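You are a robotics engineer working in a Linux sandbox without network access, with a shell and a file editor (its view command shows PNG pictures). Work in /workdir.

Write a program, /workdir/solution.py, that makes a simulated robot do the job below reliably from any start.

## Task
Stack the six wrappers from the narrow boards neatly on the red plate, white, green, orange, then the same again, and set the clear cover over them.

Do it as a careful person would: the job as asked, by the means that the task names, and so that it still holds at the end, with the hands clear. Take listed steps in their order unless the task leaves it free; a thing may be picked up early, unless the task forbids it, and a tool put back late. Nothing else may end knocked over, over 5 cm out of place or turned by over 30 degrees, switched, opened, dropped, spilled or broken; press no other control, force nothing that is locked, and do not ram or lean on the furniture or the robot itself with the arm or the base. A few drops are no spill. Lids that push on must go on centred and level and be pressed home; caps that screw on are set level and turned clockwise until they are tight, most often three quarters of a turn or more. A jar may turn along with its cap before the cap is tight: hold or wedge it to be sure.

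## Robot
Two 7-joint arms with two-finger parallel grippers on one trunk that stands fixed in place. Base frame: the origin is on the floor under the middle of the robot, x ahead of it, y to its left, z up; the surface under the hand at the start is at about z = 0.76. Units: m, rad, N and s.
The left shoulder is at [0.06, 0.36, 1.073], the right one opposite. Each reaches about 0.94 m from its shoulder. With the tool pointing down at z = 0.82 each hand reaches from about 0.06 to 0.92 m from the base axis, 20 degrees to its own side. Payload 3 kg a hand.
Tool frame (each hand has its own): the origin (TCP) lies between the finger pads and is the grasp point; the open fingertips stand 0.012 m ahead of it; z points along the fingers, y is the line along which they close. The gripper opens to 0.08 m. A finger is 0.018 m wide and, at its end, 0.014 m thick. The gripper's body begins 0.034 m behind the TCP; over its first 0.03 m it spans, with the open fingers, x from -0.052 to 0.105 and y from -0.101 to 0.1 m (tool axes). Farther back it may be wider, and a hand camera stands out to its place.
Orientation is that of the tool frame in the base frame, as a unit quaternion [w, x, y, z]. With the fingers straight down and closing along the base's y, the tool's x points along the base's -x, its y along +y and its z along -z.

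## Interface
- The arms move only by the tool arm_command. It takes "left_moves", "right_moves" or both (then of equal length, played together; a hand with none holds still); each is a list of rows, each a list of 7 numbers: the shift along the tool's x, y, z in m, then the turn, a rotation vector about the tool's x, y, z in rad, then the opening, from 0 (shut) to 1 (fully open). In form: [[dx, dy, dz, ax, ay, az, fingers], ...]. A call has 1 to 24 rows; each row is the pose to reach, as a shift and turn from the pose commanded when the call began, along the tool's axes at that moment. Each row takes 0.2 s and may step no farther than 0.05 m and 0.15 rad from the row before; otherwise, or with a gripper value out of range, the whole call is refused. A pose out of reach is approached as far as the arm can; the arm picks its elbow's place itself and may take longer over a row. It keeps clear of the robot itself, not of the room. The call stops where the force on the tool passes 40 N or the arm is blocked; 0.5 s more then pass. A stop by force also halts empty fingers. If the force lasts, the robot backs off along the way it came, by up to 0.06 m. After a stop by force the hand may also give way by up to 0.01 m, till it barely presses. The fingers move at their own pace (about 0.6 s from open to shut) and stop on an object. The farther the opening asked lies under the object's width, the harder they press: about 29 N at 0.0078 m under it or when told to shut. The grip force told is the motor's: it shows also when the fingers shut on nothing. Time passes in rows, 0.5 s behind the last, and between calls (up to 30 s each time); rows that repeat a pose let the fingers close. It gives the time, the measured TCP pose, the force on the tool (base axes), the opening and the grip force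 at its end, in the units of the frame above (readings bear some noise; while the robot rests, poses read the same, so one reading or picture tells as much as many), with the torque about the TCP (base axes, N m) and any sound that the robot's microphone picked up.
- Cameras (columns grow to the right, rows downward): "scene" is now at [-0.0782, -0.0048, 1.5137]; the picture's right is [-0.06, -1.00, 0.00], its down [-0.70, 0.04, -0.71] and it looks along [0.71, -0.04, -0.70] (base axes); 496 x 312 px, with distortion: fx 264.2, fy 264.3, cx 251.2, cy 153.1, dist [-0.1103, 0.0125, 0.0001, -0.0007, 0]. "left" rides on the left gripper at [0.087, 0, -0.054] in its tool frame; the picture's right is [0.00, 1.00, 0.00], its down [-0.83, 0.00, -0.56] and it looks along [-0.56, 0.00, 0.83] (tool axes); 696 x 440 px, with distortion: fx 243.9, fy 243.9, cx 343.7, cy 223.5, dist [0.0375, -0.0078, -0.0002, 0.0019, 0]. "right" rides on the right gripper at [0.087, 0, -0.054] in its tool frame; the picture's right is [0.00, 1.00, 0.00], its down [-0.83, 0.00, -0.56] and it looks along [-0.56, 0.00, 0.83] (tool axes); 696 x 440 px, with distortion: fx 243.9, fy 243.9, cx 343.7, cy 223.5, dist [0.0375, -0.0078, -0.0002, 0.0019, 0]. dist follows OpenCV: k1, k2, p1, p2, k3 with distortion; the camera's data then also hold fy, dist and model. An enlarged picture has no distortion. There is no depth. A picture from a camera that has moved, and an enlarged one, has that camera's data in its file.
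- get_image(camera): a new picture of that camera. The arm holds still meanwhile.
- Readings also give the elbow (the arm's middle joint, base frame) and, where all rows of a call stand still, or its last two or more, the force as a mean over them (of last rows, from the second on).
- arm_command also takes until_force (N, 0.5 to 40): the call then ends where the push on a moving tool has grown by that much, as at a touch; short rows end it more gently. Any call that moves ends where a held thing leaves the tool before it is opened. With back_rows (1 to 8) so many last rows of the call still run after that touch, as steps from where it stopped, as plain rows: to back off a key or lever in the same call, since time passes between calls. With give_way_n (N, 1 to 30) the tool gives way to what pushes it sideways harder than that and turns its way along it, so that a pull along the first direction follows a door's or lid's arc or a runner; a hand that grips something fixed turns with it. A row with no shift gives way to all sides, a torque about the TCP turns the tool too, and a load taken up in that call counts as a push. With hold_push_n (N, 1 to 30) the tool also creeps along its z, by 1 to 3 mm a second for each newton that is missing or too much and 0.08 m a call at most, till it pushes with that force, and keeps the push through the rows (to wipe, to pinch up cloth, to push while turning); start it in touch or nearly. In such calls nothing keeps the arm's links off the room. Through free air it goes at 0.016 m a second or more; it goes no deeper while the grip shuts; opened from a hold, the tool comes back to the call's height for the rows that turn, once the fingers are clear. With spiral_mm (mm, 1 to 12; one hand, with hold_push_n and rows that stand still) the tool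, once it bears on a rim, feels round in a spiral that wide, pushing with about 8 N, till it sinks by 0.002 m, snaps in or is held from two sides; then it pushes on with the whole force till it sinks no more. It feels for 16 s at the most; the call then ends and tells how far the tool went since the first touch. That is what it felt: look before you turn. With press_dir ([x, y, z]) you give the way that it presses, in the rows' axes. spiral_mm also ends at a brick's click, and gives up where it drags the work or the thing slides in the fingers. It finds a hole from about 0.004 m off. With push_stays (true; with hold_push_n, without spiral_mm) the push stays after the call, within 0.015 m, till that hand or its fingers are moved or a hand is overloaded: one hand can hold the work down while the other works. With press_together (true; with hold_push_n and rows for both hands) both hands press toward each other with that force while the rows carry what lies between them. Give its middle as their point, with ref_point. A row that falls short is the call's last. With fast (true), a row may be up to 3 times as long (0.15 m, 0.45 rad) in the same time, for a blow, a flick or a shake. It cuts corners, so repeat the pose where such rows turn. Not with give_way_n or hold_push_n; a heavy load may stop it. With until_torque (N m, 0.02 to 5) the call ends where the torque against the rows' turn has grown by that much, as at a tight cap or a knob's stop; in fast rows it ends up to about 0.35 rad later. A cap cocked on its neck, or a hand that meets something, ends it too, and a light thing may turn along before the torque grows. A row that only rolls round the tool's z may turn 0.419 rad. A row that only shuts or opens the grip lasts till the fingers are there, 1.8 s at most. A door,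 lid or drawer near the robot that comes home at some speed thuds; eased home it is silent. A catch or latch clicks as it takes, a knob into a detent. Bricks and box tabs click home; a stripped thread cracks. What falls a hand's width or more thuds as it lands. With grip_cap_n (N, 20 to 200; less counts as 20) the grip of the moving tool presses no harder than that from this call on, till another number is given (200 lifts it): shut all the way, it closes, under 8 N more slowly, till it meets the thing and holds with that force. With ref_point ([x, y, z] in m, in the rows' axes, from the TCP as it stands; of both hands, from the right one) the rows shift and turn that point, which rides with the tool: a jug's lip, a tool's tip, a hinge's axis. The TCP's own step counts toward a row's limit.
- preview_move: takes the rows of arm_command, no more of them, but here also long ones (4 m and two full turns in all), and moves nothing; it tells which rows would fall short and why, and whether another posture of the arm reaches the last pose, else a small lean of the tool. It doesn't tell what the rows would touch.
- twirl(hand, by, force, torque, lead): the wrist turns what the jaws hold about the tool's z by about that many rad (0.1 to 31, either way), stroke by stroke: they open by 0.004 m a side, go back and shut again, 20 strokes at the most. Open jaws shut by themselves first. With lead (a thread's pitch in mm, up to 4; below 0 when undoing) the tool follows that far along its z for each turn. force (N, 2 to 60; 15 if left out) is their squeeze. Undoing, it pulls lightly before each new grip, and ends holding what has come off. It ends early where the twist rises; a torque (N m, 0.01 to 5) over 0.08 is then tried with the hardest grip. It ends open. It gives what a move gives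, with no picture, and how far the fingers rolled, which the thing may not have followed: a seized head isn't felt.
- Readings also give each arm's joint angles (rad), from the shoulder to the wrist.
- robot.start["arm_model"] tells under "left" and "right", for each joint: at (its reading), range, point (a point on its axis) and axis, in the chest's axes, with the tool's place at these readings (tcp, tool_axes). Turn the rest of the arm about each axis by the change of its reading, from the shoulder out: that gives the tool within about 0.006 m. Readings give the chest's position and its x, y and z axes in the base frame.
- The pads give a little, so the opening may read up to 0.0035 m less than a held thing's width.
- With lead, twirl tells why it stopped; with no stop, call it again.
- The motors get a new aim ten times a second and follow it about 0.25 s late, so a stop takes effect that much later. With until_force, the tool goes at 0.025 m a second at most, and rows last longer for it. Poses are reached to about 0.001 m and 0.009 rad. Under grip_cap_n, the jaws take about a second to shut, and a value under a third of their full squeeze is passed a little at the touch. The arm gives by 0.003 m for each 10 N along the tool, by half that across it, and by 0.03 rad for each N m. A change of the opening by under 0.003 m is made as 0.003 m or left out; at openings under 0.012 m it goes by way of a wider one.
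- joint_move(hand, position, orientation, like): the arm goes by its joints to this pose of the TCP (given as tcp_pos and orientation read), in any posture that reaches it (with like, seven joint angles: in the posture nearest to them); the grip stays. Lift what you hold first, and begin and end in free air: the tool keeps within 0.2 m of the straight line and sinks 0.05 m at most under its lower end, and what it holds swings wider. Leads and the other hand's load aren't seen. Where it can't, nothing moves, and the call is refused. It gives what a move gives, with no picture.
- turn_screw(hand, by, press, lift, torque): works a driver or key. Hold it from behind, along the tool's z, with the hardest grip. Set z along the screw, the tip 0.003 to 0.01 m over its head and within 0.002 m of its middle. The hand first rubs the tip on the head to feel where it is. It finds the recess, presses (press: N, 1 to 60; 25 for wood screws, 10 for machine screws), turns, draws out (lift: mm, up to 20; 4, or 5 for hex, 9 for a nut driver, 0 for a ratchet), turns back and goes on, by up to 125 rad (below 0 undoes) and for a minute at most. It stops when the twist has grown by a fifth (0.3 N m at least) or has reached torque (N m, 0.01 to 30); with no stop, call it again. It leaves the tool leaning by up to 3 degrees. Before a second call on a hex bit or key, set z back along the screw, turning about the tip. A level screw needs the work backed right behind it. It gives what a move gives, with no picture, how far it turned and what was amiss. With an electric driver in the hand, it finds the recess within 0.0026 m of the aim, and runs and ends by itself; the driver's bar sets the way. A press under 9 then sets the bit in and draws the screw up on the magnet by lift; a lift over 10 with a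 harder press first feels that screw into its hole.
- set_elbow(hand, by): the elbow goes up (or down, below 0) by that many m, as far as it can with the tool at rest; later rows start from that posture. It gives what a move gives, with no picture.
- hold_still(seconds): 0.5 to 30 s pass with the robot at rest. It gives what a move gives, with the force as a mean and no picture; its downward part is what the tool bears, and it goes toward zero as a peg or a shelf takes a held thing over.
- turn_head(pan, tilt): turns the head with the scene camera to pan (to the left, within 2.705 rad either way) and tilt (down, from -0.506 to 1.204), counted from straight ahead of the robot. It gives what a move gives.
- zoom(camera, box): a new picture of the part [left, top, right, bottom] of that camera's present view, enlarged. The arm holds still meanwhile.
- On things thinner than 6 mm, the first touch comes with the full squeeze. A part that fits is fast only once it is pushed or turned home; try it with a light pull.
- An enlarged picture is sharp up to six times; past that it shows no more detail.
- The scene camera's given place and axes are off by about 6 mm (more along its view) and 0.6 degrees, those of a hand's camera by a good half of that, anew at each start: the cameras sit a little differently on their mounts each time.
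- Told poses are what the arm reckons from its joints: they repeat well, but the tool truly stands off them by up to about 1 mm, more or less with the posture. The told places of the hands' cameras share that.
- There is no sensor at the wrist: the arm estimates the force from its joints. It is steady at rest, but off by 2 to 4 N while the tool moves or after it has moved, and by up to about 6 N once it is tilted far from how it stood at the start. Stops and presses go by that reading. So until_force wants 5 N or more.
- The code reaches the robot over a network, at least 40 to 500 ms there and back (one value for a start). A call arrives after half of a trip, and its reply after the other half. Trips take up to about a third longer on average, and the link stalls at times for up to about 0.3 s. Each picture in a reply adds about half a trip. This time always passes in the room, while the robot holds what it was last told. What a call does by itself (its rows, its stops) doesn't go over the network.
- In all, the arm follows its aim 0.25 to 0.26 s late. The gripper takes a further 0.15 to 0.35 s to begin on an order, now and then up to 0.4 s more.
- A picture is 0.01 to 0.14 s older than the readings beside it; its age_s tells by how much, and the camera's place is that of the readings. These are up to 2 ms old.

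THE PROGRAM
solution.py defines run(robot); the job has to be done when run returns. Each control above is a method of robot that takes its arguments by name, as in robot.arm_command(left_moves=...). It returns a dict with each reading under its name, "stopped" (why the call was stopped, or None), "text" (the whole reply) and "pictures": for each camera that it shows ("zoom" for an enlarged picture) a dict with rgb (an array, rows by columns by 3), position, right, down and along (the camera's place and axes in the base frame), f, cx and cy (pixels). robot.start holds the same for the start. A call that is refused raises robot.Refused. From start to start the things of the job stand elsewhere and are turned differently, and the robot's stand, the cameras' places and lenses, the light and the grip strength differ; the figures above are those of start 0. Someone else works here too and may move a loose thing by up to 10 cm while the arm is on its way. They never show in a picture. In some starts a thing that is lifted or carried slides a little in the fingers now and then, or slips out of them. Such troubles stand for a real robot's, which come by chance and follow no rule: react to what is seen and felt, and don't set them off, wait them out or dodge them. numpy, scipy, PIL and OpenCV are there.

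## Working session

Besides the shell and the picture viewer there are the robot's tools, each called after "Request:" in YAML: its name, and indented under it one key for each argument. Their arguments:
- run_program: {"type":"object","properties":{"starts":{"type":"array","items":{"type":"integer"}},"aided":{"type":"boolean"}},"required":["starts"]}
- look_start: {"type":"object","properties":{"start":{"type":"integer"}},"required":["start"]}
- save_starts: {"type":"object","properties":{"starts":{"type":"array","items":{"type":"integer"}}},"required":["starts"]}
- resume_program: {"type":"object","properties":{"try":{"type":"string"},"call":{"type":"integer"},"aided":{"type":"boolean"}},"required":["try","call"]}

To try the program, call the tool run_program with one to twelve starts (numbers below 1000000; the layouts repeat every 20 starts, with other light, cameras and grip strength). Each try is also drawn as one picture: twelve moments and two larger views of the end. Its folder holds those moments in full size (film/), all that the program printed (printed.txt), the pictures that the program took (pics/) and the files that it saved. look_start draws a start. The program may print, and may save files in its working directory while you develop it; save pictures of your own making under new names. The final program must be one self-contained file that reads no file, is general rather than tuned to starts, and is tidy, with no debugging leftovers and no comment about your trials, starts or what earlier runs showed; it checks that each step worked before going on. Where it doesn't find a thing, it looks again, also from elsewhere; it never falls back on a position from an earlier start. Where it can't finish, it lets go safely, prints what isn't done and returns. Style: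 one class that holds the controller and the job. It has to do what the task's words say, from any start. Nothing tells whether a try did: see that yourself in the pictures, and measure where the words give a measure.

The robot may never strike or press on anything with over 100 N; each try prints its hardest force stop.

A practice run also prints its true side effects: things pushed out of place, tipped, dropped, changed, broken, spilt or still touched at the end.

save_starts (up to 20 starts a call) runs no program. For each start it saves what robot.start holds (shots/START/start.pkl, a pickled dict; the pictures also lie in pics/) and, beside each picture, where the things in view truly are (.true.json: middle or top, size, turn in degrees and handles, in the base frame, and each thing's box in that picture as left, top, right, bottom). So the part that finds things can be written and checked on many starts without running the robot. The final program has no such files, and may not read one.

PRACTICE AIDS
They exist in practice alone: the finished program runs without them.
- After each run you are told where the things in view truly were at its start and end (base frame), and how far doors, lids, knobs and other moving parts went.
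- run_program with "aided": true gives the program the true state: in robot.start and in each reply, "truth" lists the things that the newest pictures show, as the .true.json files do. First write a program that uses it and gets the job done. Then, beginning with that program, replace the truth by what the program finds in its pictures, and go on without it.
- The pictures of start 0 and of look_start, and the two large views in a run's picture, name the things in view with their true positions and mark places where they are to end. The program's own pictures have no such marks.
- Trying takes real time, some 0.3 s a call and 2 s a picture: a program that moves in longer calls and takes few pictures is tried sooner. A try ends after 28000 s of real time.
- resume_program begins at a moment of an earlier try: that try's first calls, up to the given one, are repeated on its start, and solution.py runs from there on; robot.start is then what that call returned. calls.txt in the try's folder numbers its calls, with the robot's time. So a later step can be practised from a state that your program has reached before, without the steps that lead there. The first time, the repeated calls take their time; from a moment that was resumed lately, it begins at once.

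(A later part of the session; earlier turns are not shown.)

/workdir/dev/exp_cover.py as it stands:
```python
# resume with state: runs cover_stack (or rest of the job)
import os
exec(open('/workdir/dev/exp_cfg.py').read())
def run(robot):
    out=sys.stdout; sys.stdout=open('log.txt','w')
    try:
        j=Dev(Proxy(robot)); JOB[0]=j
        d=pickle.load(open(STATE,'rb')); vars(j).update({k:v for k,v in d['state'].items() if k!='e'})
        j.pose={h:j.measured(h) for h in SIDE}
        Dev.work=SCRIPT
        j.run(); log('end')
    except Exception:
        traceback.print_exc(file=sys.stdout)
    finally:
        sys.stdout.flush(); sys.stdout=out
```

Request:
run_program:
  starts: [102,123,144,165,187,209,230,251,272,295,316,338]
  aided: false

```text
start 102: the program ran to its end; ended at 300 s after 176 calls; force stops 0; side effects: none; picture: runs/030_start102/film.png
truly, at the start (base frame, m): white wrapper middle [0.501, -0.021, 0.78], its own corners [[0.533, -0.046, 0.781], [0.526, 0.01, 0.781], [0.47, 0.003, 0.78], [0.476, -0.053, 0.78]], 100% lying open; white wrapper middle [0.536, -0.736, 0.78], its own corners [[0.569, -0.761, 0.781], [0.56, -0.705, 0.781], [0.504, -0.712, 0.78], [0.512, -0.768, 0.78]], 100% lying open; green wrapper middle [0.514, -0.126, 0.78], its own corners [[0.546, -0.151, 0.781], [0.538, -0.095, 0.781], [0.481, -0.1, 0.78], [0.49, -0.157, 0.78]], 100% lying open; green wrapper middle [0.522, -0.632, 0.78], its own corners [[0.553, -0.656, 0.781], [0.546, -0.6, 0.781], [0.491, -0.609, 0.78], [0.497, -0.665, 0.78]], 100% lying open; orange wrapper middle [0.489, 0.083, 0.78], its own corners [[0.52, 0.058, 0.781], [0.514, 0.115, 0.781], [0.458, 0.107, 0.78], [0.464, 0.051, 0.78]], 100% lying open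; orange wrapper middle [0.507, -0.528, 0.78], its own corners [[0.539, -0.552, 0.781], [0.531, -0.497, 0.781], [0.475, -0.503, 0.78], [0.483, -0.56, 0.78]], 100% lying open; clear cover middle [0.698, -0.091, 0.788], turned 174.0 degrees; red plate middle [0.618, -0.291, 0.77], turned 178.0 degrees; narrow board middle [0.514, -0.02, 0.77], turned -83.0 degrees; dumpling middle [0.856, -0.283, 0.772]; dumpling middle [0.872, -0.351, 0.774]; dumpling middle [0.892, -0.273, 0.772]; narrow board middle [0.534, -0.63, 0.77], turned -82.0 degrees; dumpling middle [0.879, -0.422, 0.774]; dumpling middle [0.906, -0.343, 0.774]
truly, at the end (base frame, m): white wrapper middle [0.617, -0.291, 0.769], its own corners [[0.648, -0.316, 0.769], [0.642, -0.26, 0.769], [0.587, -0.266, 0.769], [0.591, -0.322, 0.769]], 100% lying open; green wrapper middle [0.614, -0.291, 0.77], its own corners [[0.646, -0.316, 0.77], [0.638, -0.261, 0.77], [0.582, -0.265, 0.77], [0.59, -0.322, 0.77]], 100% lying open; green wrapper middle [0.612, -0.292, 0.774], its own corners [[0.644, -0.316, 0.774], [0.637, -0.26, 0.774], [0.581, -0.268, 0.774], [0.587, -0.325, 0.774]], 100% lying open; orange wrapper middle [0.614, -0.291, 0.776], its own corners [[0.646, -0.315, 0.776], [0.639, -0.259, 0.776], [0.583, -0.268, 0.776], [0.59, -0.323, 0.776]], 100% lying open; orange wrapper middle [0.615, -0.291, 0.772], its own corners [[0.646, -0.316, 0.772], [0.64, -0.261, 0.771], [0.583, -0.266, 0.771], [0.59, -0.323, 0.771]], 100% lying open; clear cover middle [0.615, -0.291, 0.797], turned 158.0 degrees; red plate middle [0.618, -0.291, 0.77], turned 178.0 degrees; narrow board middle [0.534, -0.63, 0.77], turned -82.0 degrees; dumpling middle [0.891, -0.558, 0.774]; finished dumpling wrapper middle [0.876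, -0.634, 0.761], its own corners [[0.905, -0.664, 0.761], [0.903, -0.607, 0.761], [0.846, -0.604, 0.761], [0.847, -0.663, 0.761]], 100% lying open; dumpling middle [0.879, -0.489, 0.773]; dumpling middle [0.879, -0.422, 0.774]; dumpling middle [0.927, -0.552, 0.775]; dumpling middle [0.915, -0.482, 0.774]; finished dumpling wrapper middle [0.917, -0.655, 0.761], its own corners [[0.944, -0.684, 0.761], [0.944, -0.622, 0.761], [0.886, -0.629, 0.762], [0.886, -0.683, 0.761]], 100% lying open; dumpling middle [0.872, -0.351, 0.774]
truly, parts that move: second roller swivel turns from 0 (shut) to 360 (open) degrees: 0 at the start, 0 to 0 on the way, 0 at the end
Done: six wrappers are stacked on the plate under the cover.

start 123: the program ran to its end; ended at 278 s after 138 calls; force stops 0; side effects: none; picture: runs/030_start123/film.png
truly, at the start (base frame, m): white wrapper middle [0.644, 0.205, 0.78], its own corners [[0.662, 0.169, 0.781], [0.679, 0.223, 0.781], [0.626, 0.24, 0.78], [0.607, 0.186, 0.78]], 100% lying open; white wrapper middle [0.702, -0.533, 0.78], its own corners [[0.727, -0.564, 0.781], [0.732, -0.508, 0.781], [0.676, -0.502, 0.78], [0.671, -0.558, 0.78]], 100% lying open; green wrapper middle [0.612, 0.105, 0.78], its own corners [[0.63, 0.069, 0.781], [0.646, 0.123, 0.781], [0.593, 0.141, 0.78], [0.576, 0.087, 0.78]], 100% lying open; green wrapper middle [0.712, -0.428, 0.78], its own corners [[0.737, -0.459, 0.781], [0.743, -0.403, 0.781], [0.687, -0.398, 0.78], [0.68, -0.455, 0.78]], 100% lying open; orange wrapper middle [0.676, 0.305, 0.78], its own corners [[0.694, 0.269, 0.781], [0.712, 0.323, 0.781], [0.658, 0.339, 0.78], [0.64, 0.286, 0.78]], 100% lying open; orange wrapper middle [0.722, -0.324, 0.78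], its own corners [[0.747, -0.355, 0.781], [0.752, -0.299, 0.781], [0.696, -0.292, 0.78], [0.691, -0.349, 0.78]], 100% lying open; clear cover middle [0.855, 0.2, 0.788], turned 113.0 degrees; red plate middle [0.671, -0.101, 0.77], turned 79.0 degrees; narrow board middle [0.656, 0.201, 0.77], turned -108.0 degrees; narrow board middle [0.725, -0.43, 0.77], turned -96.0 degrees
truly, at the end (base frame, m): white wrapper middle [0.669, -0.101, 0.769], its own corners [[0.673, -0.14, 0.769], [0.708, -0.097, 0.769], [0.665, -0.061, 0.769], [0.628, -0.105, 0.769]], 100% lying open; white wrapper middle [0.702, -0.533, 0.78], its own corners [[0.727, -0.564, 0.781], [0.732, -0.508, 0.781], [0.676, -0.502, 0.78], [0.671, -0.558, 0.78]], 100% lying open; green wrapper middle [0.669, -0.101, 0.77], its own corners [[0.673, -0.142, 0.77], [0.708, -0.098, 0.77], [0.665, -0.06, 0.77], [0.63, -0.105, 0.77]], 100% lying open; green wrapper middle [0.712, -0.428, 0.78], its own corners [[0.737, -0.459, 0.781], [0.743, -0.403, 0.781], [0.687, -0.398, 0.78], [0.68, -0.455, 0.78]], 100% lying open; orange wrapper middle [0.666, -0.116, 0.771], its own corners [[0.67, -0.156, 0.769], [0.706, -0.112, 0.772], [0.661, -0.078, 0.771], [0.625, -0.121, 0.771]], 100% lying open; orange wrapper middle [0.722, -0.324, 0.78], its own corners [[0.747, -0.355, 0.781], [0.752, -0.299, 0.781], [0.696, -0.292, 0.78], [0.691, -0.349, 0.78]], 100% lying open; clear cover middle [0.855, 0.2, 0.788], turned 113.0 degrees; red plate middle [0.671, -0.101, 0.77], turned 79.0 degrees; narrow board middle [0.725, -0.43, 0.77], turned -96.0 degrees
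Not done: the orange wrapper does not lie neatly on the stack. Not in place: orange wrapper, white wrapper, green wrapper, orange wrapper, cover.

start 144: the program ran to its end; ended at 284 s after 168 calls; force stops 0; side effects: none; picture: runs/030_start144/film.png
truly, at the start (base frame, m): white wrapper middle [0.459, 0.099, 0.78], its own corners [[0.486, 0.071, 0.781], [0.488, 0.127, 0.781], [0.432, 0.128, 0.78], [0.429, 0.071, 0.78]], 100% lying open; white wrapper middle [0.468, -0.621, 0.78], its own corners [[0.495, -0.651, 0.781], [0.497, -0.595, 0.781], [0.441, -0.591, 0.78], [0.438, -0.647, 0.78]], 100% lying open; green wrapper middle [0.457, -0.005, 0.78], its own corners [[0.484, -0.035, 0.781], [0.484, 0.021, 0.781], [0.428, 0.024, 0.78], [0.428, -0.033, 0.78]], 100% lying open; green wrapper middle [0.474, -0.516, 0.78], its own corners [[0.5, -0.545, 0.781], [0.505, -0.489, 0.781], [0.449, -0.487, 0.78], [0.443, -0.543, 0.78]], 100% lying open; orange wrapper middle [0.461, 0.204, 0.78], its own corners [[0.489, 0.176, 0.781], [0.49, 0.232, 0.781], [0.434, 0.233, 0.78], [0.432, 0.176, 0.78]], 100% lying open; orange wrapper middle [0.481, -0.411, 0.78], its own corners [[0.508, -0.441, 0.781], [0.51, -0.385, 0.781], [0.454, -0.38, 0.78], [0.451, -0.437, 0.78]], 100% lying open; clear cover middle [0.673, 0.046, 0.788], turned -23.0 degrees; red plate middle [0.507, -0.192, 0.77], turned -91.0 degrees; narrow board middle [0.472, 0.099, 0.77], turned -91.0 degrees; dumpling middle [0.806, -0.183, 0.772]; dumpling middle [0.822, -0.251, 0.774]; dumpling middle [0.829, -0.322, 0.774]; dumpling middle [0.842, -0.173, 0.772]; dumpling middle [0.856, -0.243, 0.774]; dumpling middle [0.829, -0.389, 0.773]; narrow board middle [0.487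, -0.517, 0.77], turned -94.0 degrees
truly, at the end (base frame, m): white wrapper middle [0.51, -0.192, 0.769], its own corners [[0.506, -0.231, 0.769], [0.55, -0.196, 0.769], [0.515, -0.152, 0.769], [0.47, -0.187, 0.769]], 100% lying open; white wrapper middle [0.509, -0.194, 0.773], its own corners [[0.545, -0.213, 0.773], [0.528, -0.159, 0.773], [0.474, -0.175, 0.773], [0.491, -0.229, 0.773]], 100% lying open; green wrapper middle [0.508, -0.194, 0.774], its own corners [[0.544, -0.213, 0.774], [0.527, -0.16, 0.774], [0.472, -0.174, 0.774], [0.49, -0.228, 0.774]], 100% lying open; orange wrapper middle [0.505, -0.193, 0.776], its own corners [[0.5, -0.232, 0.776], [0.545, -0.198, 0.777], [0.51, -0.154, 0.776], [0.465, -0.187, 0.776]], 100% lying open; orange wrapper middle [0.506, -0.195, 0.772], its own corners [[0.542, -0.212, 0.771], [0.523, -0.16, 0.771], [0.469, -0.177, 0.771], [0.488, -0.23, 0.771]], 100% lying open; clear cover middle [0.505, -0.197, 0.797], turned -48.0 degrees; red plate middle [0.507, -0.192, 0.77], turned -91.0 degrees; narrow board middle [0.487, -0.517, 0.77], turned -94.0 degrees; filling paddle middle [0.809, -0.786, 0.851], turned 96.0 degrees; finished dumpling wrapper middle [0.826, -0.534, 0.761], its own corners [[0.855, -0.564, 0.761], [0.853, -0.507, 0.761], [0.795, -0.504, 0.761], [0.797, -0.563, 0.761]], 100% lying open; dumpling middle [0.841, -0.458, 0.774]; finished dumpling wrapper middle [0.867, -0.555, 0.761], its own corners [[0.894, -0.585, 0.761], [0.894, -0.522, 0.761], [0.836, -0.529, 0.762], [0.836, -0.583, 0.761]], 100% lying open; dumpling middle [0.829, -0.389, 0.773]; dumpling middle [0.877, -0.452, 0.775]; dumpling middle [0.865, -0.382, 0.774]; paper napkin middle [0.921, -0.598, 0.761], its own corners [[0.982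, -0.633, 0.76], [0.962, -0.541, 0.76], [0.866, -0.559, 0.76], [0.884, -0.652, 0.761]], 100% lying open
truly, parts that move: second roller swivel turns from 0 (shut) to 360 (open) degrees: 0 at the start, 0 to 0 on the way, 0 at the end
Done: six wrappers are stacked on the plate under the cover.

start 165: the program ran to its end; ended at 281 s after 160 calls; force stops 0; side effects: none; picture: runs/030_start165/film.png
truly, at the start (base frame, m): white wrapper middle [0.571, 0.133, 0.78], its own corners [[0.597, 0.104, 0.781], [0.6, 0.16, 0.781], [0.544, 0.163, 0.78], [0.54, 0.106, 0.78]], 100% lying open; white wrapper middle [0.664, -0.566, 0.78], its own corners [[0.687, -0.6, 0.781], [0.696, -0.544, 0.781], [0.641, -0.534, 0.78], [0.631, -0.589, 0.78]], 100% lying open; green wrapper middle [0.565, 0.029, 0.78], its own corners [[0.592, -0.002, 0.781], [0.594, 0.054, 0.781], [0.537, 0.059, 0.78], [0.535, 0.002, 0.78]], 100% lying open; green wrapper middle [0.682, -0.463, 0.78], its own corners [[0.704, -0.495, 0.781], [0.714, -0.44, 0.781], [0.659, -0.431, 0.78], [0.648, -0.487, 0.78]], 100% lying open; orange wrapper middle [0.576, 0.238, 0.78], its own corners [[0.603, 0.208, 0.781], [0.606, 0.265, 0.781], [0.551, 0.267, 0.78], [0.546, 0.211, 0.78]], 100% lying open; orange wrapper middle [0.699, -0.359, 0.78], its own corners [[0.722, -0.392, 0.781], [0.731, -0.337, 0.781], [0.676, -0.326, 0.78], [0.667, -0.382, 0.78]], 100% lying open; clear cover middle [0.874, 0.144, 0.788], turned -164.0 degrees; red plate middle [0.602, -0.156, 0.77], turned -99.0 degrees; narrow board middle [0.584, 0.133, 0.77], turned -93.0 degrees
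truly, at the end (base frame, m): white wrapper middle [0.601, -0.155, 0.769], its own corners [[0.602, -0.194, 0.769], [0.641, -0.154, 0.769], [0.601, -0.115, 0.769], [0.56, -0.155, 0.769]], 100% lying open; white wrapper middle [0.602, -0.153, 0.773], its own corners [[0.639, -0.17, 0.773], [0.619, -0.117, 0.773], [0.566, -0.136, 0.773], [0.585, -0.189, 0.773]], 100% lying open; green wrapper middle [0.599, -0.155, 0.774], its own corners [[0.635, -0.172, 0.774], [0.617, -0.119, 0.774], [0.564, -0.139, 0.774], [0.582, -0.193, 0.774]], 100% lying open; orange wrapper middle [0.599, -0.153, 0.771], its own corners [[0.6, -0.193, 0.771], [0.639, -0.152, 0.771], [0.598, -0.115, 0.771], [0.558, -0.155, 0.771]], 100% lying open; orange wrapper middle [0.602, -0.154, 0.776], its own corners [[0.638, -0.171, 0.776], [0.619, -0.118, 0.776], [0.565, -0.136, 0.776], [0.585, -0.19, 0.776]], 100% lying open; clear cover middle [0.6, -0.152, 0.797], turned 168.0 degrees; red plate middle [0.602, -0.156, 0.77], turned -99.0 degrees; narrow board middle [0.694, -0.465, 0.77], turned -100.0 degrees; filling paddle middle [0.909, -0.736, 0.851], turned 96.0 degrees; finished dumpling wrapper middle [0.925, -0.485, 0.761], its own corners [[0.955, -0.514, 0.761], [0.953, -0.457, 0.761], [0.895, -0.455, 0.761], [0.897, -0.513, 0.761]], 100% lying open
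truly, parts that move: second roller swivel turns from 0 (shut) to 360 (open) degrees: 0 at the start, 0 to 0 on the way, 0 at the end
Done: six wrappers are stacked on the plate under the cover.

start 187: the program ran to its end; ended at 352 s after 172 calls; force stops 0; side effects: none; picture: runs/030_start187/film.png
truly, at the start (base frame, m): white wrapper middle [0.544, 0.128, 0.78], its own corners [[0.57, 0.098, 0.781], [0.575, 0.154, 0.781], [0.519, 0.159, 0.78], [0.513, 0.102, 0.78]], 100% lying open; white wrapper middle [0.586, -0.572, 0.78], its own corners [[0.613, -0.602, 0.781], [0.615, -0.546, 0.781], [0.559, -0.543, 0.78], [0.556, -0.599, 0.78]], 100% lying open; green wrapper middle [0.535, 0.024, 0.78], its own corners [[0.561, -0.007, 0.781], [0.565, 0.049, 0.781], [0.509, 0.055, 0.78], [0.505, -0.002, 0.78]], 100% lying open; green wrapper middle [0.591, -0.467, 0.78], its own corners [[0.617, -0.496, 0.781], [0.621, -0.44, 0.781], [0.565, -0.438, 0.78], [0.56, -0.495, 0.78]], 100% lying open; orange wrapper middle [0.554, 0.233, 0.78], its own corners [[0.579, 0.202, 0.781], [0.584, 0.259, 0.781], [0.529, 0.263, 0.78], [0.522, 0.207, 0.78]], 100% lying open; orange wrapper middle [0.597, -0.362, 0.78], its own corners [[0.624, -0.392, 0.781], [0.626, -0.336, 0.781], [0.57, -0.332, 0.78], [0.567, -0.389, 0.78]], 100% lying open; clear cover middle [0.779, 0.116, 0.788], turned 141.0 degrees; red plate middle [0.563, -0.165, 0.77], turned -88.0 degrees; narrow board middle [0.557, 0.127, 0.77], turned -95.0 degrees; dumpling middle [0.856, -0.133, 0.772]; dumpling middle [0.872, -0.201, 0.774]; dumpling middle [0.879, -0.272, 0.774]; dumpling middle [0.906, -0.193, 0.774]; dumpling middle [0.892, -0.123, 0.772]; dumpling middle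 [0.879, -0.339, 0.773]; dumpling middle [0.916, -0.263, 0.772]
truly, at the end (base frame, m): white wrapper middle [0.564, -0.166, 0.769], its own corners [[0.563, -0.206, 0.769], [0.604, -0.167, 0.769], [0.565, -0.126, 0.769], [0.524, -0.165, 0.769]], 100% lying open; white wrapper middle [0.565, -0.169, 0.773], its own corners [[0.601, -0.187, 0.773], [0.583, -0.134, 0.773], [0.53, -0.15, 0.773], [0.546, -0.204, 0.773]], 100% lying open; green wrapper middle [0.564, -0.169, 0.774], its own corners [[0.561, -0.21, 0.774], [0.602, -0.172, 0.774], [0.566, -0.128, 0.774], [0.524, -0.167, 0.774]], 100% lying open; orange wrapper middle [0.562, -0.169, 0.771], its own corners [[0.561, -0.209, 0.771], [0.603, -0.171, 0.771], [0.563, -0.131, 0.771], [0.521, -0.168, 0.771]], 100% lying open; orange wrapper middle [0.564, -0.169, 0.776], its own corners [[0.6, -0.187, 0.776], [0.582, -0.134, 0.776], [0.528, -0.15, 0.776], [0.546, -0.204, 0.776]], 100% lying open; clear cover middle [0.564, -0.164, 0.797], turned 118.0 degrees; red plate middle [0.563, -0.165, 0.77], turned -88.0 degrees; narrow board middle [0.604, -0.468, 0.77], turned -93.0 degrees; filling paddle middle [0.859, -0.736, 0.851], turned 96.0 degrees; finished dumpling wrapper middle [0.876, -0.484, 0.761], its own corners [[0.905, -0.514, 0.761], [0.903, -0.457, 0.761], [0.845, -0.454, 0.761], [0.847, -0.513, 0.761]], 100% lying open; second roller swivel middle [0.773, -0.875, 0.781], turned to 0.0 degrees (shut 0.0, open 360.0); finished dumpling wrapper middle [0.917, -0.505, 0.761], its own corners [[0.944, -0.534, 0.761], [0.944, -0.472, 0.761], [0.886, -0.479, 0.762], [0.886, -0.533, 0.761]], 100% lying open; dumpling middle [0.891, -0.408, 0.774]
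truly, parts that move: second roller swivel turns from 0 (shut) to 360 (open) degrees: 0 at the start, 0 to 0 on the way, 0 at the end
Done: six wrappers are stacked on the plate under the cover.

start 209: the program ran to its end; ended at 304 s after 160 calls; force stops 0; side effects: none; picture: runs/030_start209/film.png
truly, at the start (base frame, m): white wrapper middle [0.66, 0.189, 0.78], its own corners [[0.673, 0.151, 0.781], [0.698, 0.202, 0.781], [0.648, 0.227, 0.78], [0.621, 0.176, 0.78]], 100% lying open; white wrapper middle [0.64, -0.585, 0.78], its own corners [[0.677, -0.604, 0.781], [0.658, -0.55, 0.781], [0.605, -0.568, 0.78], [0.622, -0.621, 0.78]], 100% lying open; green wrapper middle [0.613, 0.095, 0.78], its own corners [[0.626, 0.057, 0.781], [0.65, 0.107, 0.781], [0.6, 0.134, 0.78], [0.576, 0.083, 0.78]], 100% lying open; green wrapper middle [0.607, -0.486, 0.78], its own corners [[0.642, -0.503, 0.781], [0.625, -0.45, 0.781], [0.572, -0.469, 0.78], [0.589, -0.523, 0.78]], 100% lying open; orange wrapper middle [0.707, 0.283, 0.78], its own corners [[0.72, 0.245, 0.781], [0.745, 0.296, 0.781], [0.695, 0.32, 0.78], [0.668, 0.27, 0.78]], 100% lying open; orange wrapper middle [0.574, -0.386, 0.78], its own corners [[0.609, -0.404, 0.781], [0.591, -0.351, 0.781], [0.537, -0.368, 0.78], [0.556, -0.422, 0.78]], 100% lying open; clear cover middle [0.873, 0.103, 0.788], turned -98.0 degrees; red plate middle [0.628, -0.169, 0.77], turned -90.0 degrees; narrow board middle [0.672, 0.183, 0.77], turned -117.0 degrees; narrow board middle [0.619, -0.482, 0.77], turned -72.0 degrees
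truly, at the end (base frame, m): white wrapper middle [0.628, -0.172, 0.773], its own corners [[0.627, -0.211, 0.773], [0.667, -0.172, 0.773], [0.628, -0.132, 0.773], [0.587, -0.171, 0.773]], 100% lying open; white wrapper middle [0.629, -0.169, 0.769], its own corners [[0.666, -0.187, 0.769], [0.647, -0.133, 0.769], [0.594, -0.151, 0.769], [0.612, -0.205, 0.769]], 100% lying open; green wrapper middle [0.627, -0.172, 0.774], its own corners [[0.663, -0.192, 0.774], [0.646, -0.138, 0.774], [0.591, -0.152, 0.774], [0.608, -0.206, 0.774]], 100% lying open; orange wrapper middle [0.63, -0.174, 0.776], its own corners [[0.631, -0.214, 0.776], [0.67, -0.173, 0.776], [0.629, -0.135, 0.776], [0.589, -0.175, 0.776]], 100% lying open; clear cover middle [0.628, -0.173, 0.797], turned -123.0 degrees; red plate middle [0.628, -0.17, 0.77], turned -90.0 degrees; narrow board middle [0.619, -0.482, 0.77], turned -72.0 degrees; filling paddle middle [0.959, -0.736, 0.851], turned 96.0 degrees
Done: six wrappers are stacked on the plate under the cover.

start 230: the program ran to its end; ended at 321 s after 181 calls; force stops 0; side effects: none; picture: runs/030_start230/film.png
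truly, at the start (base frame, m): white wrapper middle [0.47, 0.138, 0.78], its own corners [[0.491, 0.104, 0.781], [0.503, 0.159, 0.781], [0.448, 0.171, 0.78], [0.435, 0.116, 0.78]], 100% lying open; white wrapper middle [0.478, -0.572, 0.78], its own corners [[0.5, -0.606, 0.781], [0.511, -0.551, 0.781], [0.456, -0.539, 0.78], [0.444, -0.594, 0.78]], 100% lying open; green wrapper middle [0.447, 0.035, 0.78], its own corners [[0.469, 0.001, 0.781], [0.48, 0.056, 0.781], [0.425, 0.07, 0.78], [0.414, 0.014, 0.78]], 100% lying open; green wrapper middle [0.5, -0.469, 0.78], its own corners [[0.521, -0.502, 0.781], [0.533, -0.447, 0.781], [0.478, -0.437, 0.78], [0.465, -0.492, 0.78]], 100% lying open; orange wrapper middle [0.492, 0.24, 0.78], its own corners [[0.514, 0.207, 0.781], [0.526, 0.262, 0.781], [0.471, 0.273, 0.78], [0.458, 0.218, 0.78]], 100% lying open; orange wrapper middle [0.521, -0.367, 0.78], its own corners [[0.543, -0.4, 0.781], [0.554, -0.345, 0.781], [0.499, -0.332, 0.78], [0.488, -0.388, 0.78]], 100% lying open; clear cover middle [0.654, 0.094, 0.788], turned -119.0 degrees; red plate middle [0.495, -0.147, 0.77], turned -91.0 degrees; dumpling middle [0.806, -0.133, 0.772]; dumpling middle [0.822, -0.201, 0.774]; dumpling middle [0.829, -0.272, 0.774]; dumpling middle [0.842, -0.123, 0.772]; dumpling middle [0.856, -0.193, 0.774]; narrow board middle [0.482, 0.135, 0.77], turned -102.0 degrees; dumpling middle [0.866, -0.263, 0.772]; dumpling middle [0.878, -0.127, 0.773]
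truly, at the end (base frame, m): white wrapper middle [0.498, -0.146, 0.769], its own corners [[0.494, -0.185, 0.769], [0.538, -0.15, 0.769], [0.503, -0.106, 0.769], [0.457, -0.141, 0.769]], 100% lying open; white wrapper middle [0.499, -0.148, 0.773], its own corners [[0.538, -0.162, 0.773], [0.513, -0.111, 0.773], [0.462, -0.134, 0.773], [0.485, -0.185, 0.773]], 100% lying open; green wrapper middle [0.495, -0.146, 0.774], its own corners [[0.492, -0.186, 0.774], [0.533, -0.148, 0.774], [0.498, -0.104, 0.774], [0.455, -0.143, 0.774]], 100% lying open; green wrapper middle [0.496, -0.148, 0.77], its own corners [[0.533, -0.161, 0.77], [0.509, -0.11, 0.77], [0.459, -0.135, 0.77], [0.482, -0.187, 0.77]], 100% lying open; orange wrapper middle [0.499, -0.15, 0.771], its own corners [[0.496, -0.19, 0.771], [0.539, -0.153, 0.771], [0.501, -0.112, 0.771], [0.458, -0.148, 0.771]], 100% lying open; orange wrapper middle [0.498, -0.148, 0.776], its own corners [[0.536, -0.161, 0.776], [0.511, -0.111, 0.776], [0.46, -0.134, 0.776], [0.485, -0.185, 0.776]], 100% lying open; clear cover middle [0.496, -0.144, 0.797], turned -144.0 degrees; red plate middle [0.495, -0.147, 0.77], turned -91.0 degrees; narrow board middle [0.512, -0.472, 0.77], turned -102.0 degrees; filling paddle middle [0.809, -0.736, 0.851], turned 96.0 degrees; finished dumpling wrapper middle [0.826, -0.484, 0.761], its own corners [[0.855, -0.514, 0.761], [0.853, -0.457, 0.761], [0.795, -0.454, 0.761], [0.797, -0.513, 0.761]], 100% lying open; finished dumpling wrapper middle [0.867, -0.505, 0.761], its own corners [[0.894, -0.535, 0.761], [0.894, -0.472, 0.761], [0.836, -0.479, 0.762], [0.836, -0.533, 0.761]], 100% lying open; dumpling middle [0.841, -0.408, 0.774]; second roller swivel middle [0.723, -0.875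, 0.781], turned to 0.0 degrees (shut 0.0, open 360.0); full basin of greens middle [0.906, -0.726, 0.805], turned 90.0 degrees; dumpling middle [0.877, -0.402, 0.775]
truly, parts that move: second roller swivel turns from 0 (shut) to 360 (open) degrees: 0 at the start, 0 to 0 on the way, 0 at the end
Done: six wrappers are stacked on the plate under the cover.

start 251: the program ran to its end; ended at 319 s after 154 calls; force stops 0; side effects: none; picture: runs/030_start251/film.png
truly, at the start (base frame, m): white wrapper middle [0.471, 0.009, 0.78], its own corners [[0.504, -0.014, 0.781], [0.494, 0.042, 0.781], [0.439, 0.031, 0.78], [0.448, -0.025, 0.78]], 100% lying open; white wrapper middle [0.58, -0.694, 0.78], its own corners [[0.613, -0.718, 0.781], [0.603, -0.662, 0.781], [0.548, -0.671, 0.78], [0.557, -0.726, 0.78]], 100% lying open; green wrapper middle [0.491, -0.094, 0.78], its own corners [[0.524, -0.117, 0.781], [0.513, -0.062, 0.781], [0.457, -0.071, 0.78], [0.469, -0.127, 0.78]], 100% lying open; green wrapper middle [0.564, -0.59, 0.78], its own corners [[0.596, -0.613, 0.781], [0.588, -0.558, 0.781], [0.532, -0.567, 0.78], [0.54, -0.624, 0.78]], 100% lying open; orange wrapper middle [0.452, 0.112, 0.78], its own corners [[0.485, 0.089, 0.781], [0.474, 0.145, 0.781], [0.42, 0.134, 0.78], [0.429, 0.078, 0.78]], 100% lying open; orange wrapper middle [0.548, -0.486, 0.78], its own corners [[0.58, -0.51, 0.781], [0.571, -0.455, 0.781], [0.515, -0.462, 0.78], [0.524, -0.519, 0.78]], 100% lying open; clear cover middle [0.688, -0.029, 0.788], turned 35.0 degrees; red plate middle [0.56, -0.287, 0.77], turned -92.0 degrees; narrow board middle [0.484, 0.011, 0.77], turned -79.0 degrees; narrow board middle [0.577, -0.588, 0.77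], turned -81.0 degrees; dumpling middle [0.856, -0.283, 0.772]
truly, at the end (base frame, m): white wrapper middle [0.559, -0.286, 0.769], its own corners [[0.591, -0.31, 0.769], [0.582, -0.254, 0.769], [0.527, -0.263, 0.769], [0.535, -0.32, 0.769]], 100% lying open; white wrapper middle [0.557, -0.287, 0.773], its own corners [[0.589, -0.312, 0.773], [0.581, -0.256, 0.773], [0.525, -0.263, 0.773], [0.533, -0.319, 0.773]], 100% lying open; green wrapper middle [0.554, -0.288, 0.77], its own corners [[0.586, -0.312, 0.77], [0.578, -0.257, 0.77], [0.521, -0.263, 0.77], [0.53, -0.319, 0.77]], 100% lying open; green wrapper middle [0.554, -0.287, 0.774], its own corners [[0.586, -0.31, 0.774], [0.577, -0.254, 0.774], [0.522, -0.264, 0.774], [0.53, -0.321, 0.774]], 100% lying open; orange wrapper middle [0.557, -0.287, 0.776], its own corners [[0.589, -0.311, 0.776], [0.581, -0.255, 0.776], [0.525, -0.264, 0.776], [0.533, -0.32, 0.776]], 100% lying open; orange wrapper middle [0.557, -0.287, 0.771], its own corners [[0.589, -0.312, 0.771], [0.581, -0.256, 0.771], [0.525, -0.262, 0.771], [0.532, -0.319, 0.771]], 100% lying open; clear cover middle [0.557, -0.286, 0.797], turned 16.0 degrees; red plate middle [0.56, -0.287, 0.77], turned -92.0 degrees; narrow board middle [0.577, -0.588, 0.77], turned -81.0 degrees; dumpling middle [0.891, -0.558, 0.774]; finished dumpling wrapper middle [0.876, -0.634, 0.761], its own corners [[0.905, -0.664, 0.761], [0.903, -0.607, 0.761], [0.846, -0.604, 0.761], [0.847, -0.663, 0.761]], 100% lying open; dumpling middle [0.879, -0.489, 0.773]; dumpling middle [0.879, -0.422, 0.774]; dumpling middle [0.927, -0.552, 0.775]; dumpling middle [0.915, -0.482, 0.774]; finished dumpling wrapper middle [0.917, -0.655, 0.761], its own corners [[0.944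, -0.684, 0.761], [0.944, -0.622, 0.761], [0.886, -0.629, 0.762], [0.886, -0.683, 0.761]], 100% lying open
truly, parts that move: second roller swivel turns from 0 (shut) to 360 (open) degrees: 0 at the start, 0 to 0 on the way, 0 at the end
Done: six wrappers are stacked on the plate under the cover.

start 272: the program ran to its end; ended at 260 s after 152 calls; force stops 0; side effects: none; picture: runs/030_start272/film.png
truly, at the start (base frame, m): white wrapper middle [0.579, 0.096, 0.78], its own corners [[0.601, 0.063, 0.781], [0.611, 0.119, 0.781], [0.556, 0.128, 0.78], [0.545, 0.073, 0.78]], 100% lying open; white wrapper middle [0.65, -0.595, 0.78], its own corners [[0.678, -0.625, 0.781], [0.678, -0.568, 0.781], [0.622, -0.567, 0.78], [0.621, -0.623, 0.78]], 100% lying open; green wrapper middle [0.56, -0.007, 0.78], its own corners [[0.583, -0.041, 0.781], [0.592, 0.015, 0.781], [0.537, 0.027, 0.78], [0.528, -0.03, 0.78]], 100% lying open; green wrapper middle [0.652, -0.49, 0.78], its own corners [[0.679, -0.519, 0.781], [0.68, -0.462, 0.781], [0.624, -0.462, 0.78], [0.622, -0.519, 0.78]], 100% lying open; orange wrapper middle [0.597, 0.199, 0.78], its own corners [[0.62, 0.167, 0.781], [0.63, 0.222, 0.781], [0.575, 0.231, 0.78], [0.564, 0.176, 0.78]], 100% lying open; orange wrapper middle [0.653, -0.385, 0.78], its own corners [[0.681, -0.414, 0.781], [0.681, -0.358, 0.781], [0.625, -0.356, 0.78], [0.625, -0.413, 0.78]], 100% lying open; clear cover middle [0.881, 0.123, 0.788], turned 155.0 degrees; red plate middle [0.619, -0.203, 0.77], turned 95.0 degrees; narrow board middle [0.591, 0.094, 0.77], turned -100.0 degrees; narrow board middle [0.664, -0.491, 0.77], turned -91.0 degrees
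truly, at the end (base frame, m): green wrapper middle [0.618, -0.206, 0.774], its own corners [[0.653, -0.227, 0.774], [0.638, -0.173, 0.774], [0.582, -0.185, 0.774], [0.598, -0.24, 0.774]], 100% lying open; orange wrapper middle [0.621, -0.206, 0.776], its own corners [[0.65, -0.234, 0.776], [0.649, -0.177, 0.776], [0.593, -0.179, 0.776], [0.593, -0.236, 0.776]], 100% lying open; clear cover middle [0.619, -0.203, 0.797], turned 126.0 degrees; red plate middle [0.619, -0.203, 0.77], turned 95.0 degrees; narrow board middle [0.664, -0.491, 0.77], turned -91.0 degrees; filling paddle middle [0.909, -0.786, 0.851], turned 96.0 degrees; finished dumpling wrapper middle [0.925, -0.535, 0.761], its own corners [[0.955, -0.564, 0.761], [0.953, -0.507, 0.761], [0.895, -0.505, 0.761], [0.897, -0.563, 0.761]], 100% lying open
truly, parts that move: second roller swivel turns from 0 (shut) to 360 (open) degrees: 0 at the start, 0 to 0 on the way, 0 at the end
Done: six wrappers are stacked on the plate under the cover.

start 295: the program ran to its end; ended at 288 s after 158 calls; force stops 0; side effects: none; picture: runs/030_start295/film.png
truly, at the start (base frame, m): white wrapper middle [0.565, 0.133, 0.78], its own corners [[0.592, 0.104, 0.781], [0.595, 0.16, 0.781], [0.539, 0.163, 0.78], [0.535, 0.106, 0.78]], 100% lying open; white wrapper middle [0.672, -0.598, 0.78], its own corners [[0.7, -0.627, 0.781], [0.7, -0.57, 0.781], [0.644, -0.569, 0.78], [0.643, -0.625, 0.78]], 100% lying open; green wrapper middle [0.56, 0.029, 0.78], its own corners [[0.587, -0.002, 0.781], [0.588, 0.054, 0.781], [0.532, 0.059, 0.78], [0.53, 0.002, 0.78]], 100% lying open; green wrapper middle [0.673, -0.493, 0.78], its own corners [[0.701, -0.521, 0.781], [0.702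, -0.465, 0.781], [0.646, -0.465, 0.78], [0.644, -0.521, 0.78]], 100% lying open; orange wrapper middle [0.571, 0.238, 0.78], its own corners [[0.597, 0.209, 0.781], [0.601, 0.265, 0.781], [0.545, 0.267, 0.78], [0.541, 0.211, 0.78]], 100% lying open; orange wrapper middle [0.675, -0.388, 0.78], its own corners [[0.703, -0.416, 0.781], [0.703, -0.36, 0.781], [0.647, -0.358, 0.78], [0.646, -0.415, 0.78]], 100% lying open; clear cover middle [0.75, 0.038, 0.788], turned 29.0 degrees; red plate middle [0.624, -0.197, 0.77], turned -99.0 degrees; narrow board middle [0.578, 0.133, 0.77], turned -93.0 degrees
truly, at the end (base frame, m): white wrapper middle [0.624, -0.197, 0.773], its own corners [[0.659, -0.217, 0.773], [0.644, -0.163, 0.773], [0.59, -0.178, 0.773], [0.604, -0.233, 0.773]], 100% lying open; white wrapper middle [0.625, -0.196, 0.769], its own corners [[0.661, -0.216, 0.769], [0.644, -0.162, 0.769], [0.59, -0.178, 0.769], [0.606, -0.232, 0.769]], 100% lying open; green wrapper middle [0.627, -0.197, 0.774], its own corners [[0.662, -0.218, 0.774], [0.647, -0.164, 0.775], [0.592, -0.176, 0.774], [0.606, -0.231, 0.774]], 100% lying open; green wrapper middle [0.629, -0.196, 0.77], its own corners [[0.662, -0.217, 0.77], [0.65, -0.162, 0.77], [0.595, -0.176, 0.77], [0.607, -0.232, 0.77]], 100% lying open; orange wrapper middle [0.627, -0.197, 0.776], its own corners [[0.657, -0.223, 0.776], [0.653, -0.167, 0.776], [0.598, -0.171, 0.776], [0.6, -0.228, 0.776]], 100% lying open; clear cover middle [0.627, -0.194, 0.797], turned 10.0 degrees; red plate middle [0.625, -0.197, 0.77], turned -99.0 degrees; narrow board middle [0.686, -0.493, 0.77], turned -91.0 degrees; filling paddle middle [0.909, -0.786, 0.851], turned 96.0 degrees; finished dumpling wrapper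 middle [0.926, -0.534, 0.761], its own corners [[0.955, -0.564, 0.761], [0.953, -0.507, 0.761], [0.895, -0.504, 0.761], [0.897, -0.563, 0.761]], 100% lying open
truly, parts that move: second roller swivel turns from 0 (shut) to 360 (open) degrees: 0 at the start, 0 to 0 on the way, 0 at the end
Done: six wrappers are stacked on the plate under the cover.

start 316: the program ran to its end; ended at 180 s after 114 calls; force stops 0; side effects: none; picture: runs/030_start316/film.png
truly, at the start (base frame, m): white wrapper middle [0.492, 0.142, 0.78], its own corners [[0.525, 0.121, 0.781], [0.513, 0.175, 0.781], [0.459, 0.163, 0.78], [0.47, 0.107, 0.78]], 100% lying open; white wrapper middle [0.649, -0.573, 0.78], its own corners [[0.685, -0.591, 0.781], [0.667, -0.538, 0.781], [0.614, -0.555, 0.78], [0.631, -0.608, 0.78]], 100% lying open; green wrapper middle [0.515, 0.039, 0.78], its own corners [[0.549, 0.018, 0.781], [0.535, 0.072, 0.781], [0.48, 0.062, 0.78], [0.493, 0.006, 0.78]], 100% lying open; green wrapper middle [0.616, -0.473, 0.78], its own corners [[0.651, -0.491, 0.781], [0.635, -0.437, 0.781], [0.582, -0.455, 0.78], [0.598, -0.51, 0.78]], 100% lying open; orange wrapper middle [0.469, 0.244, 0.78], its own corners [[0.503, 0.223, 0.781], [0.491, 0.278, 0.781], [0.436, 0.265, 0.78], [0.447, 0.21, 0.78]], 100% lying open; orange wrapper middle [0.584, -0.373, 0.78], its own corners [[0.62, -0.391, 0.781], [0.602, -0.338, 0.781], [0.547, -0.355, 0.78], [0.566, -0.409, 0.78]], 100% lying open; clear cover middle [0.771, 0.089, 0.788], turned -109.0 degrees; red plate middle [0.583, -0.152, 0.77], turned -1.0 degrees; narrow board middle [0.505, 0.145, 0.77], turned -78.0 degrees; dumpling middle [0.856, -0.133, 0.772]; dumpling middle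 [0.872, -0.201, 0.774]; dumpling middle [0.892, -0.123, 0.772]; dumpling middle [0.879, -0.272, 0.774]; dumpling middle [0.906, -0.193, 0.774]; dumpling middle [0.928, -0.127, 0.773]; dumpling middle [0.916, -0.263, 0.772]
truly, at the end (base frame, m): white wrapper middle [0.585, -0.153, 0.769], its own corners [[0.587, -0.193, 0.769], [0.625, -0.152, 0.769], [0.584, -0.114, 0.769], [0.545, -0.155, 0.769]], 100% lying open; white wrapper middle [0.649, -0.573, 0.78], its own corners [[0.685, -0.591, 0.781], [0.667, -0.538, 0.781], [0.614, -0.555, 0.78], [0.631, -0.608, 0.78]], 100% lying open; green wrapper middle [0.515, 0.039, 0.78], its own corners [[0.549, 0.018, 0.781], [0.535, 0.072, 0.781], [0.48, 0.062, 0.78], [0.493, 0.006, 0.78]], 100% lying open; green wrapper middle [0.58, -0.155, 0.77], its own corners [[0.616, -0.171, 0.77], [0.597, -0.118, 0.77], [0.545, -0.139, 0.77], [0.563, -0.192, 0.77]], 100% lying open; orange wrapper middle [0.469, 0.243, 0.78], its own corners [[0.502, 0.221, 0.781], [0.491, 0.277, 0.781], [0.436, 0.265, 0.78], [0.446, 0.21, 0.78]], 100% lying open; orange wrapper middle [0.584, -0.373, 0.78], its own corners [[0.62, -0.391, 0.781], [0.602, -0.338, 0.781], [0.547, -0.355, 0.78], [0.566, -0.409, 0.78]], 100% lying open; clear cover middle [0.771, 0.089, 0.788], turned -109.0 degrees; red plate middle [0.583, -0.152, 0.77], turned -1.0 degrees; narrow board middle [0.629, -0.469, 0.77], turned -72.0 degrees; filling paddle middle [0.859, -0.736, 0.851], turned 96.0 degrees; finished dumpling wrapper middle [0.876, -0.484, 0.761], its own corners [[0.905, -0.514, 0.761], [0.903, -0.457, 0.761], [0.845, -0.454, 0.761], [0.847, -0.513, 0.761]], 100% lying open; second roller swivel middle [0.773, -0.875, 0.781], turned to 0.0 degrees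 (shut 0.0, open 360.0); finished dumpling wrapper middle [0.917, -0.505, 0.761], its own corners [[0.944, -0.534, 0.761], [0.944, -0.472, 0.761], [0.886, -0.479, 0.762], [0.886, -0.533, 0.761]], 100% lying open; dumpling middle [0.891, -0.408, 0.774]
truly, parts that move: second roller swivel turns from 0 (shut) to 360 (open) degrees: 0 at the start, 0 to 0 on the way, 0 at the end
Not done: the orange wrapper does not come to lie on the middle of the stack. Not in place: orange wrapper, white wrapper, green wrapper, orange wrapper, cover.

start 338: the program ran to its end; ended at 301 s after 160 calls; force stops 0; side effects: none; picture: runs/030_start338/film.png
truly, at the start (base frame, m): white wrapper middle [0.599, 0.172, 0.78], its own corners [[0.626, 0.143, 0.781], [0.628, 0.199, 0.781], [0.572, 0.201, 0.78], [0.569, 0.144, 0.78]], 100% lying open; white wrapper middle [0.577, -0.496, 0.78], its own corners [[0.595, -0.533, 0.781], [0.613, -0.479, 0.781], [0.56, -0.461, 0.78], [0.541, -0.514, 0.78]], 100% lying open; green wrapper middle [0.595, 0.067, 0.78], its own corners [[0.623, 0.037, 0.781], [0.623, 0.093, 0.781], [0.567, 0.097, 0.78], [0.566, 0.04, 0.78]], 100% lying open; green wrapper middle [0.612, -0.398, 0.78], its own corners [[0.629, -0.433, 0.781], [0.649, -0.38, 0.781], [0.596, -0.362, 0.78], [0.575, -0.415, 0.78]], 100% lying open; orange wrapper middle [0.603, 0.277, 0.78], its own corners [[0.63, 0.248, 0.781], [0.632, 0.304, 0.781], [0.576, 0.305, 0.78], [0.573, 0.249, 0.78]], 100% lying open; orange wrapper middle [0.648, -0.299, 0.78], its own corners [[0.665, -0.335, 0.781], [0.683, -0.282, 0.781], [0.63, -0.262, 0.78], [0.612, -0.316, 0.78]], 100% lying open; clear cover middle [0.747, 0.17, 0.788], turned 164.0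 degrees; red plate middle [0.629, -0.1, 0.77], turned -92.0 degrees; narrow board middle [0.612, 0.172, 0.77], turned -92.0 degrees; dumpling middle [0.906, -0.083, 0.772]; dumpling middle [0.922, -0.151, 0.774]; narrow board middle [0.625, -0.402, 0.77], turned -110.0 degrees; dumpling middle [0.942, -0.073, 0.772]; dumpling middle [0.929, -0.222, 0.774]; dumpling middle [0.956, -0.143, 0.774]; dumpling middle [0.929, -0.289, 0.773]
truly, at the end (base frame, m): white wrapper middle [0.632, -0.101, 0.773], its own corners [[0.635, -0.141, 0.773], [0.672, -0.098, 0.773], [0.629, -0.062, 0.773], [0.591, -0.105, 0.773]], 100% lying open; green wrapper middle [0.629, -0.101, 0.774], its own corners [[0.633, -0.141, 0.774], [0.668, -0.098, 0.774], [0.626, -0.06, 0.774], [0.59, -0.104, 0.774]], 100% lying open; orange wrapper middle [0.631, -0.102, 0.771], its own corners [[0.633, -0.142, 0.771], [0.671, -0.099, 0.772], [0.628, -0.063, 0.771], [0.59, -0.104, 0.772]], 100% lying open; orange wrapper middle [0.63, -0.101, 0.776], its own corners [[0.668, -0.116, 0.776], [0.645, -0.064, 0.776], [0.593, -0.085, 0.776], [0.616, -0.138, 0.776]], 100% lying open; clear cover middle [0.63, -0.1, 0.797], turned 141.0 degrees; red plate middle [0.629, -0.1, 0.77], turned -92.0 degrees; narrow board middle [0.625, -0.402, 0.77], turned -110.0 degrees; filling paddle middle [0.909, -0.686, 0.851], turned 96.0 degrees
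truly, parts that move: second roller swivel turns from 0 (shut) to 360 (open) degrees: 0 at the start, 0 to 0 on the way, 0 at the end
Done: six wrappers are stacked on the plate under the cover.
```

```bash
cd /workdir && ls runs/030_start123 runs/030_start123/pics | head -80; cat runs/030_start123/calls.txt | cut -c1-150 | sed -n 55,140p
```

```text
runs/030_start123:
calls.txt
film
film.png
pics
printed.txt
solution.py

runs/030_start123/pics:
000_left.json
000_left.png
000_right.json
000_right.png
000_scene.json
000_scene.png
009_scene.json
009_scene.png
010_left.json
010_left.png
011_right.json
011_right.png
016_left.json
016_left.png
025_right.json
025_right.png
034_left.json
034_left.png
037_left.json
037_left.png
039_left.json
039_left.png
042_left.json
042_left.png
051_right.json
051_right.png
053_right.json
053_right.png
056_right.json
056_right.png
058_right.json
058_right.png
067_left.json
067_left.png
075_left.json
075_left.png
078_left.json
078_left.png
081_left.json
081_left.png
086_left.json
086_left.png
094_left.json
094_left.png
097_left.json
097_left.png
101_left.json
101_left.png
104_left.json
104_left.png
107_left.json
107_left.png
111_left.json
111_left.png
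119_left.json
119_left.png
122_left.json
122_left.png
126_left.json
126_left.png
129_left.json
129_left.png
133_left.json
133_left.png
136_left.json
136_left.png
140_left.json
140_left.png
143_left.json
143_left.png
147_left.json
55 109.6 s arm_command
56 112.1 s arm_command
57 114.9 s arm_command
58 118.5 s arm_command
59 118.9 s get_image
60 120.8 s arm_command
61 124.5 s arm_command
62 124.8 s get_image
63 128.0 s arm_command
64 128.3 s get_image
65 130.1 s arm_command
66 132.8 s joint_move
67 135.1 s arm_command
68 135.5 s get_image
69 137.2 s arm_command
70 140.7 s arm_command
71 143.6 s arm_command
72 146.3 s arm_command
73 148.9 s arm_command
74 149.3 s get_image
75 151.2 s arm_command
76 154.9 s arm_command
77 155.3 s get_image
78 159.8 s arm_command
79 161.2 s arm_command
80 161.6 s get_image
81 163.6 s arm_command
82 167.2 s arm_command
83 167.6 s get_image
84 170.7 s arm_command
85 171.1 s get_image
86 172.9 s arm_command
87 176.1 s joint_move
88 178.4 s arm_command
89 178.7 s get_image
90 180.6 s arm_command
91 184.0 s arm_command
92 186.8 s arm_command
93 189.6 s arm_command
94 193.7 s arm_command
95 194.1 s get_image
96 196.1 s arm_command
97 199.8 s arm_command
98 200.3 s get_image
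99 204.9 s arm_command
100 206.1 s arm_command
101 206.5 s get_image
102 208.4 s arm_command
103 212.1 s arm_command
104 212.5 s get_image
105 217.0 s arm_command
106 218.3 s arm_command
107 218.7 s get_image
108 220.8 s arm_command
109 224.5 s arm_command
110 225.0 s get_image
111 229.5 s arm_command
112 230.8 s arm_command
113 231.2 s get_image
114 233.4 s arm_command
115 237.0 s arm_command
116 237.4 s get_image
117 241.9 s arm_command
118 243.2 s arm_command
119 243.6 s get_image
120 245.7 s arm_command
121 249.4 s arm_command
122 249.7 s get_image
123 254.2 s arm_command
124 255.5 s arm_command
125 255.9 s get_image
126 258.1 s arm_command
127 261.8 s arm_command
128 262.1 s get_image
129 265.1 s arm_command
130 265.5 s get_image
131 267.0 s arm_command
132 267.3 s get_image
133 268.6 s arm_command
134 269.0 s get_image
135 270.5 s arm_command
136 271.6 s arm_command
137 275.1 s joint_move
138 277.6 s arm_command
```

```bash
cd /workdir && ls runs/030_start316/pics | grep png; cat runs/030_start316/calls.txt | cut -c1-120 | sed -n 55,120p; cat dev/mont.py; cat dev/mkexp.sh; sed -n 80,140p dev/hook.py
```

```text
000_left.png
000_right.png
000_scene.png
009_scene.png
010_left.png
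011_right.png
016_left.png
018_left.png
021_left.png
023_left.png
026_left.png
032_right.png
034_right.png
037_right.png
039_right.png
047_left.png
055_left.png
059_left.png
061_left.png
068_right.png
076_right.png
079_right.png
082_right.png
091_left.png
099_left.png
101_left.png
104_left.png
106_left.png
109_left.png
111_left.png
115_left.png
117_left.png
120_left.png
122_left.png
125_left.png
127_left.png
55 97.3 s arm_command
56 100.4 s arm_command
57 103.0 s arm_command
58 105.4 s arm_command
59 108.6 s arm_command
60 108.7 s get_image
61 110.2 s arm_command
62 113.5 s arm_command
63 113.6 s get_image
64 116.3 s arm_command
65 116.4 s get_image
66 117.7 s arm_command
67 119.6 s joint_move
68 121.5 s arm_command
69 122.3 s arm_command
70 124.5 s joint_move
71 126.1 s joint_move
72 128.3 s arm_command
73 128.3 s get_image
74 129.7 s arm_command
75 132.8 s arm_command
76 135.2 s arm_command
77 137.8 s arm_command
78 141.4 s arm_command
79 141.5 s get_image
80 142.4 s arm_command
81 142.5 s get_image
82 143.6 s arm_command
83 144.5 s arm_command
84 144.6 s get_image
85 145.5 s arm_command
86 145.6 s get_image
87 146.7 s arm_command
88 147.5 s arm_command
89 147.6 s get_image
90 148.5 s arm_command
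91 148.5 s get_image
92 149.5 s arm_command
93 150.2 s arm_command
94 150.3 s get_image
95 151.2 s arm_command
96 151.3 s get_image
97 152.3 s arm_command
98 153.1 s arm_command
99 153.2 s get_image
100 154.1 s arm_command
101 154.2 s get_image
102 155.1 s arm_command
103 155.9 s arm_command
104 155.9 s get_image
105 156.9 s arm_command
106 156.9 s get_image
107 158.0 s arm_command
108 163.4 s arm_command
109 164.9 s arm_command
110 170.3 s arm_command
111 172.7 s arm_command
112 173.7 s arm_command
113 178.0 s joint_move
114 180.2 s arm_command
import sys,glob
from PIL import Image, ImageDraw
out=sys.argv[1]; cols=int(sys.argv[2]); w=int(sys.argv[3]); fs=[]
for a in sys.argv[4:]: fs+=sorted(glob.glob(a))
ims=[Image.open(f).convert('RGB') for f in fs]
h=max(int(i.height*w/i.width) for i in ims)
W=Image.new('RGB',(cols*w,h*((len(ims)+cols-1)//cols)))
for k,(i,f) in enumerate(zip(ims,fs)):
    i=i.resize((w,int(i.height*w/i.width)),Image.LANCZOS); d=ImageDraw.Draw(i); t=f.split('/')[-1][:-4]
    d.rectangle([0,0,6*len(t)+4,12],fill=0); d.text((2,0),t,fill=(255,255,0))
    W.paste(i,(w*(k%cols),h*(k//cols)))
W.save(out)
#!/bin/bash
cat /workdir/main.py /workdir/dev/hook.py /workdir/dev/exp_cover.py > /workdir/solution.py && python -m py_compile /workdir/solution.py && echo ok
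            if s.robot.truth:
                P=s.true('red plate'); W=sorted([t for t in s.robot.truth if 'wrapper' in t['name'] and s.apart(t['centre'],P)<0.1],key=lambda t:t['centre'][2])
                log('   true stack',' '.join('%s%s'%(t['name'][0],mm(np.array(t['centre'])-P)[:2]) for t in W),'bed',mm(top-P)[:2])
        elif tag=='knob':
            log('knob spot',s.err('clear cover',a[0]),'measured',s.err('clear cover',a[1]),mm(a[1]))
        else:
            log(tag,*[mm(x) if isinstance(x,np.ndarray) else x for x in a])
def run(robot):
    out=sys.stdout; sys.stdout=open('log.txt','w')
    try:
        j=Dev(Proxy(robot)); JOB[0]=j
        j.run(); log('end')
    except Exception:
        traceback.print_exc(file=sys.stdout)
    finally:
        sys.stdout.flush(); sys.stdout=out
```

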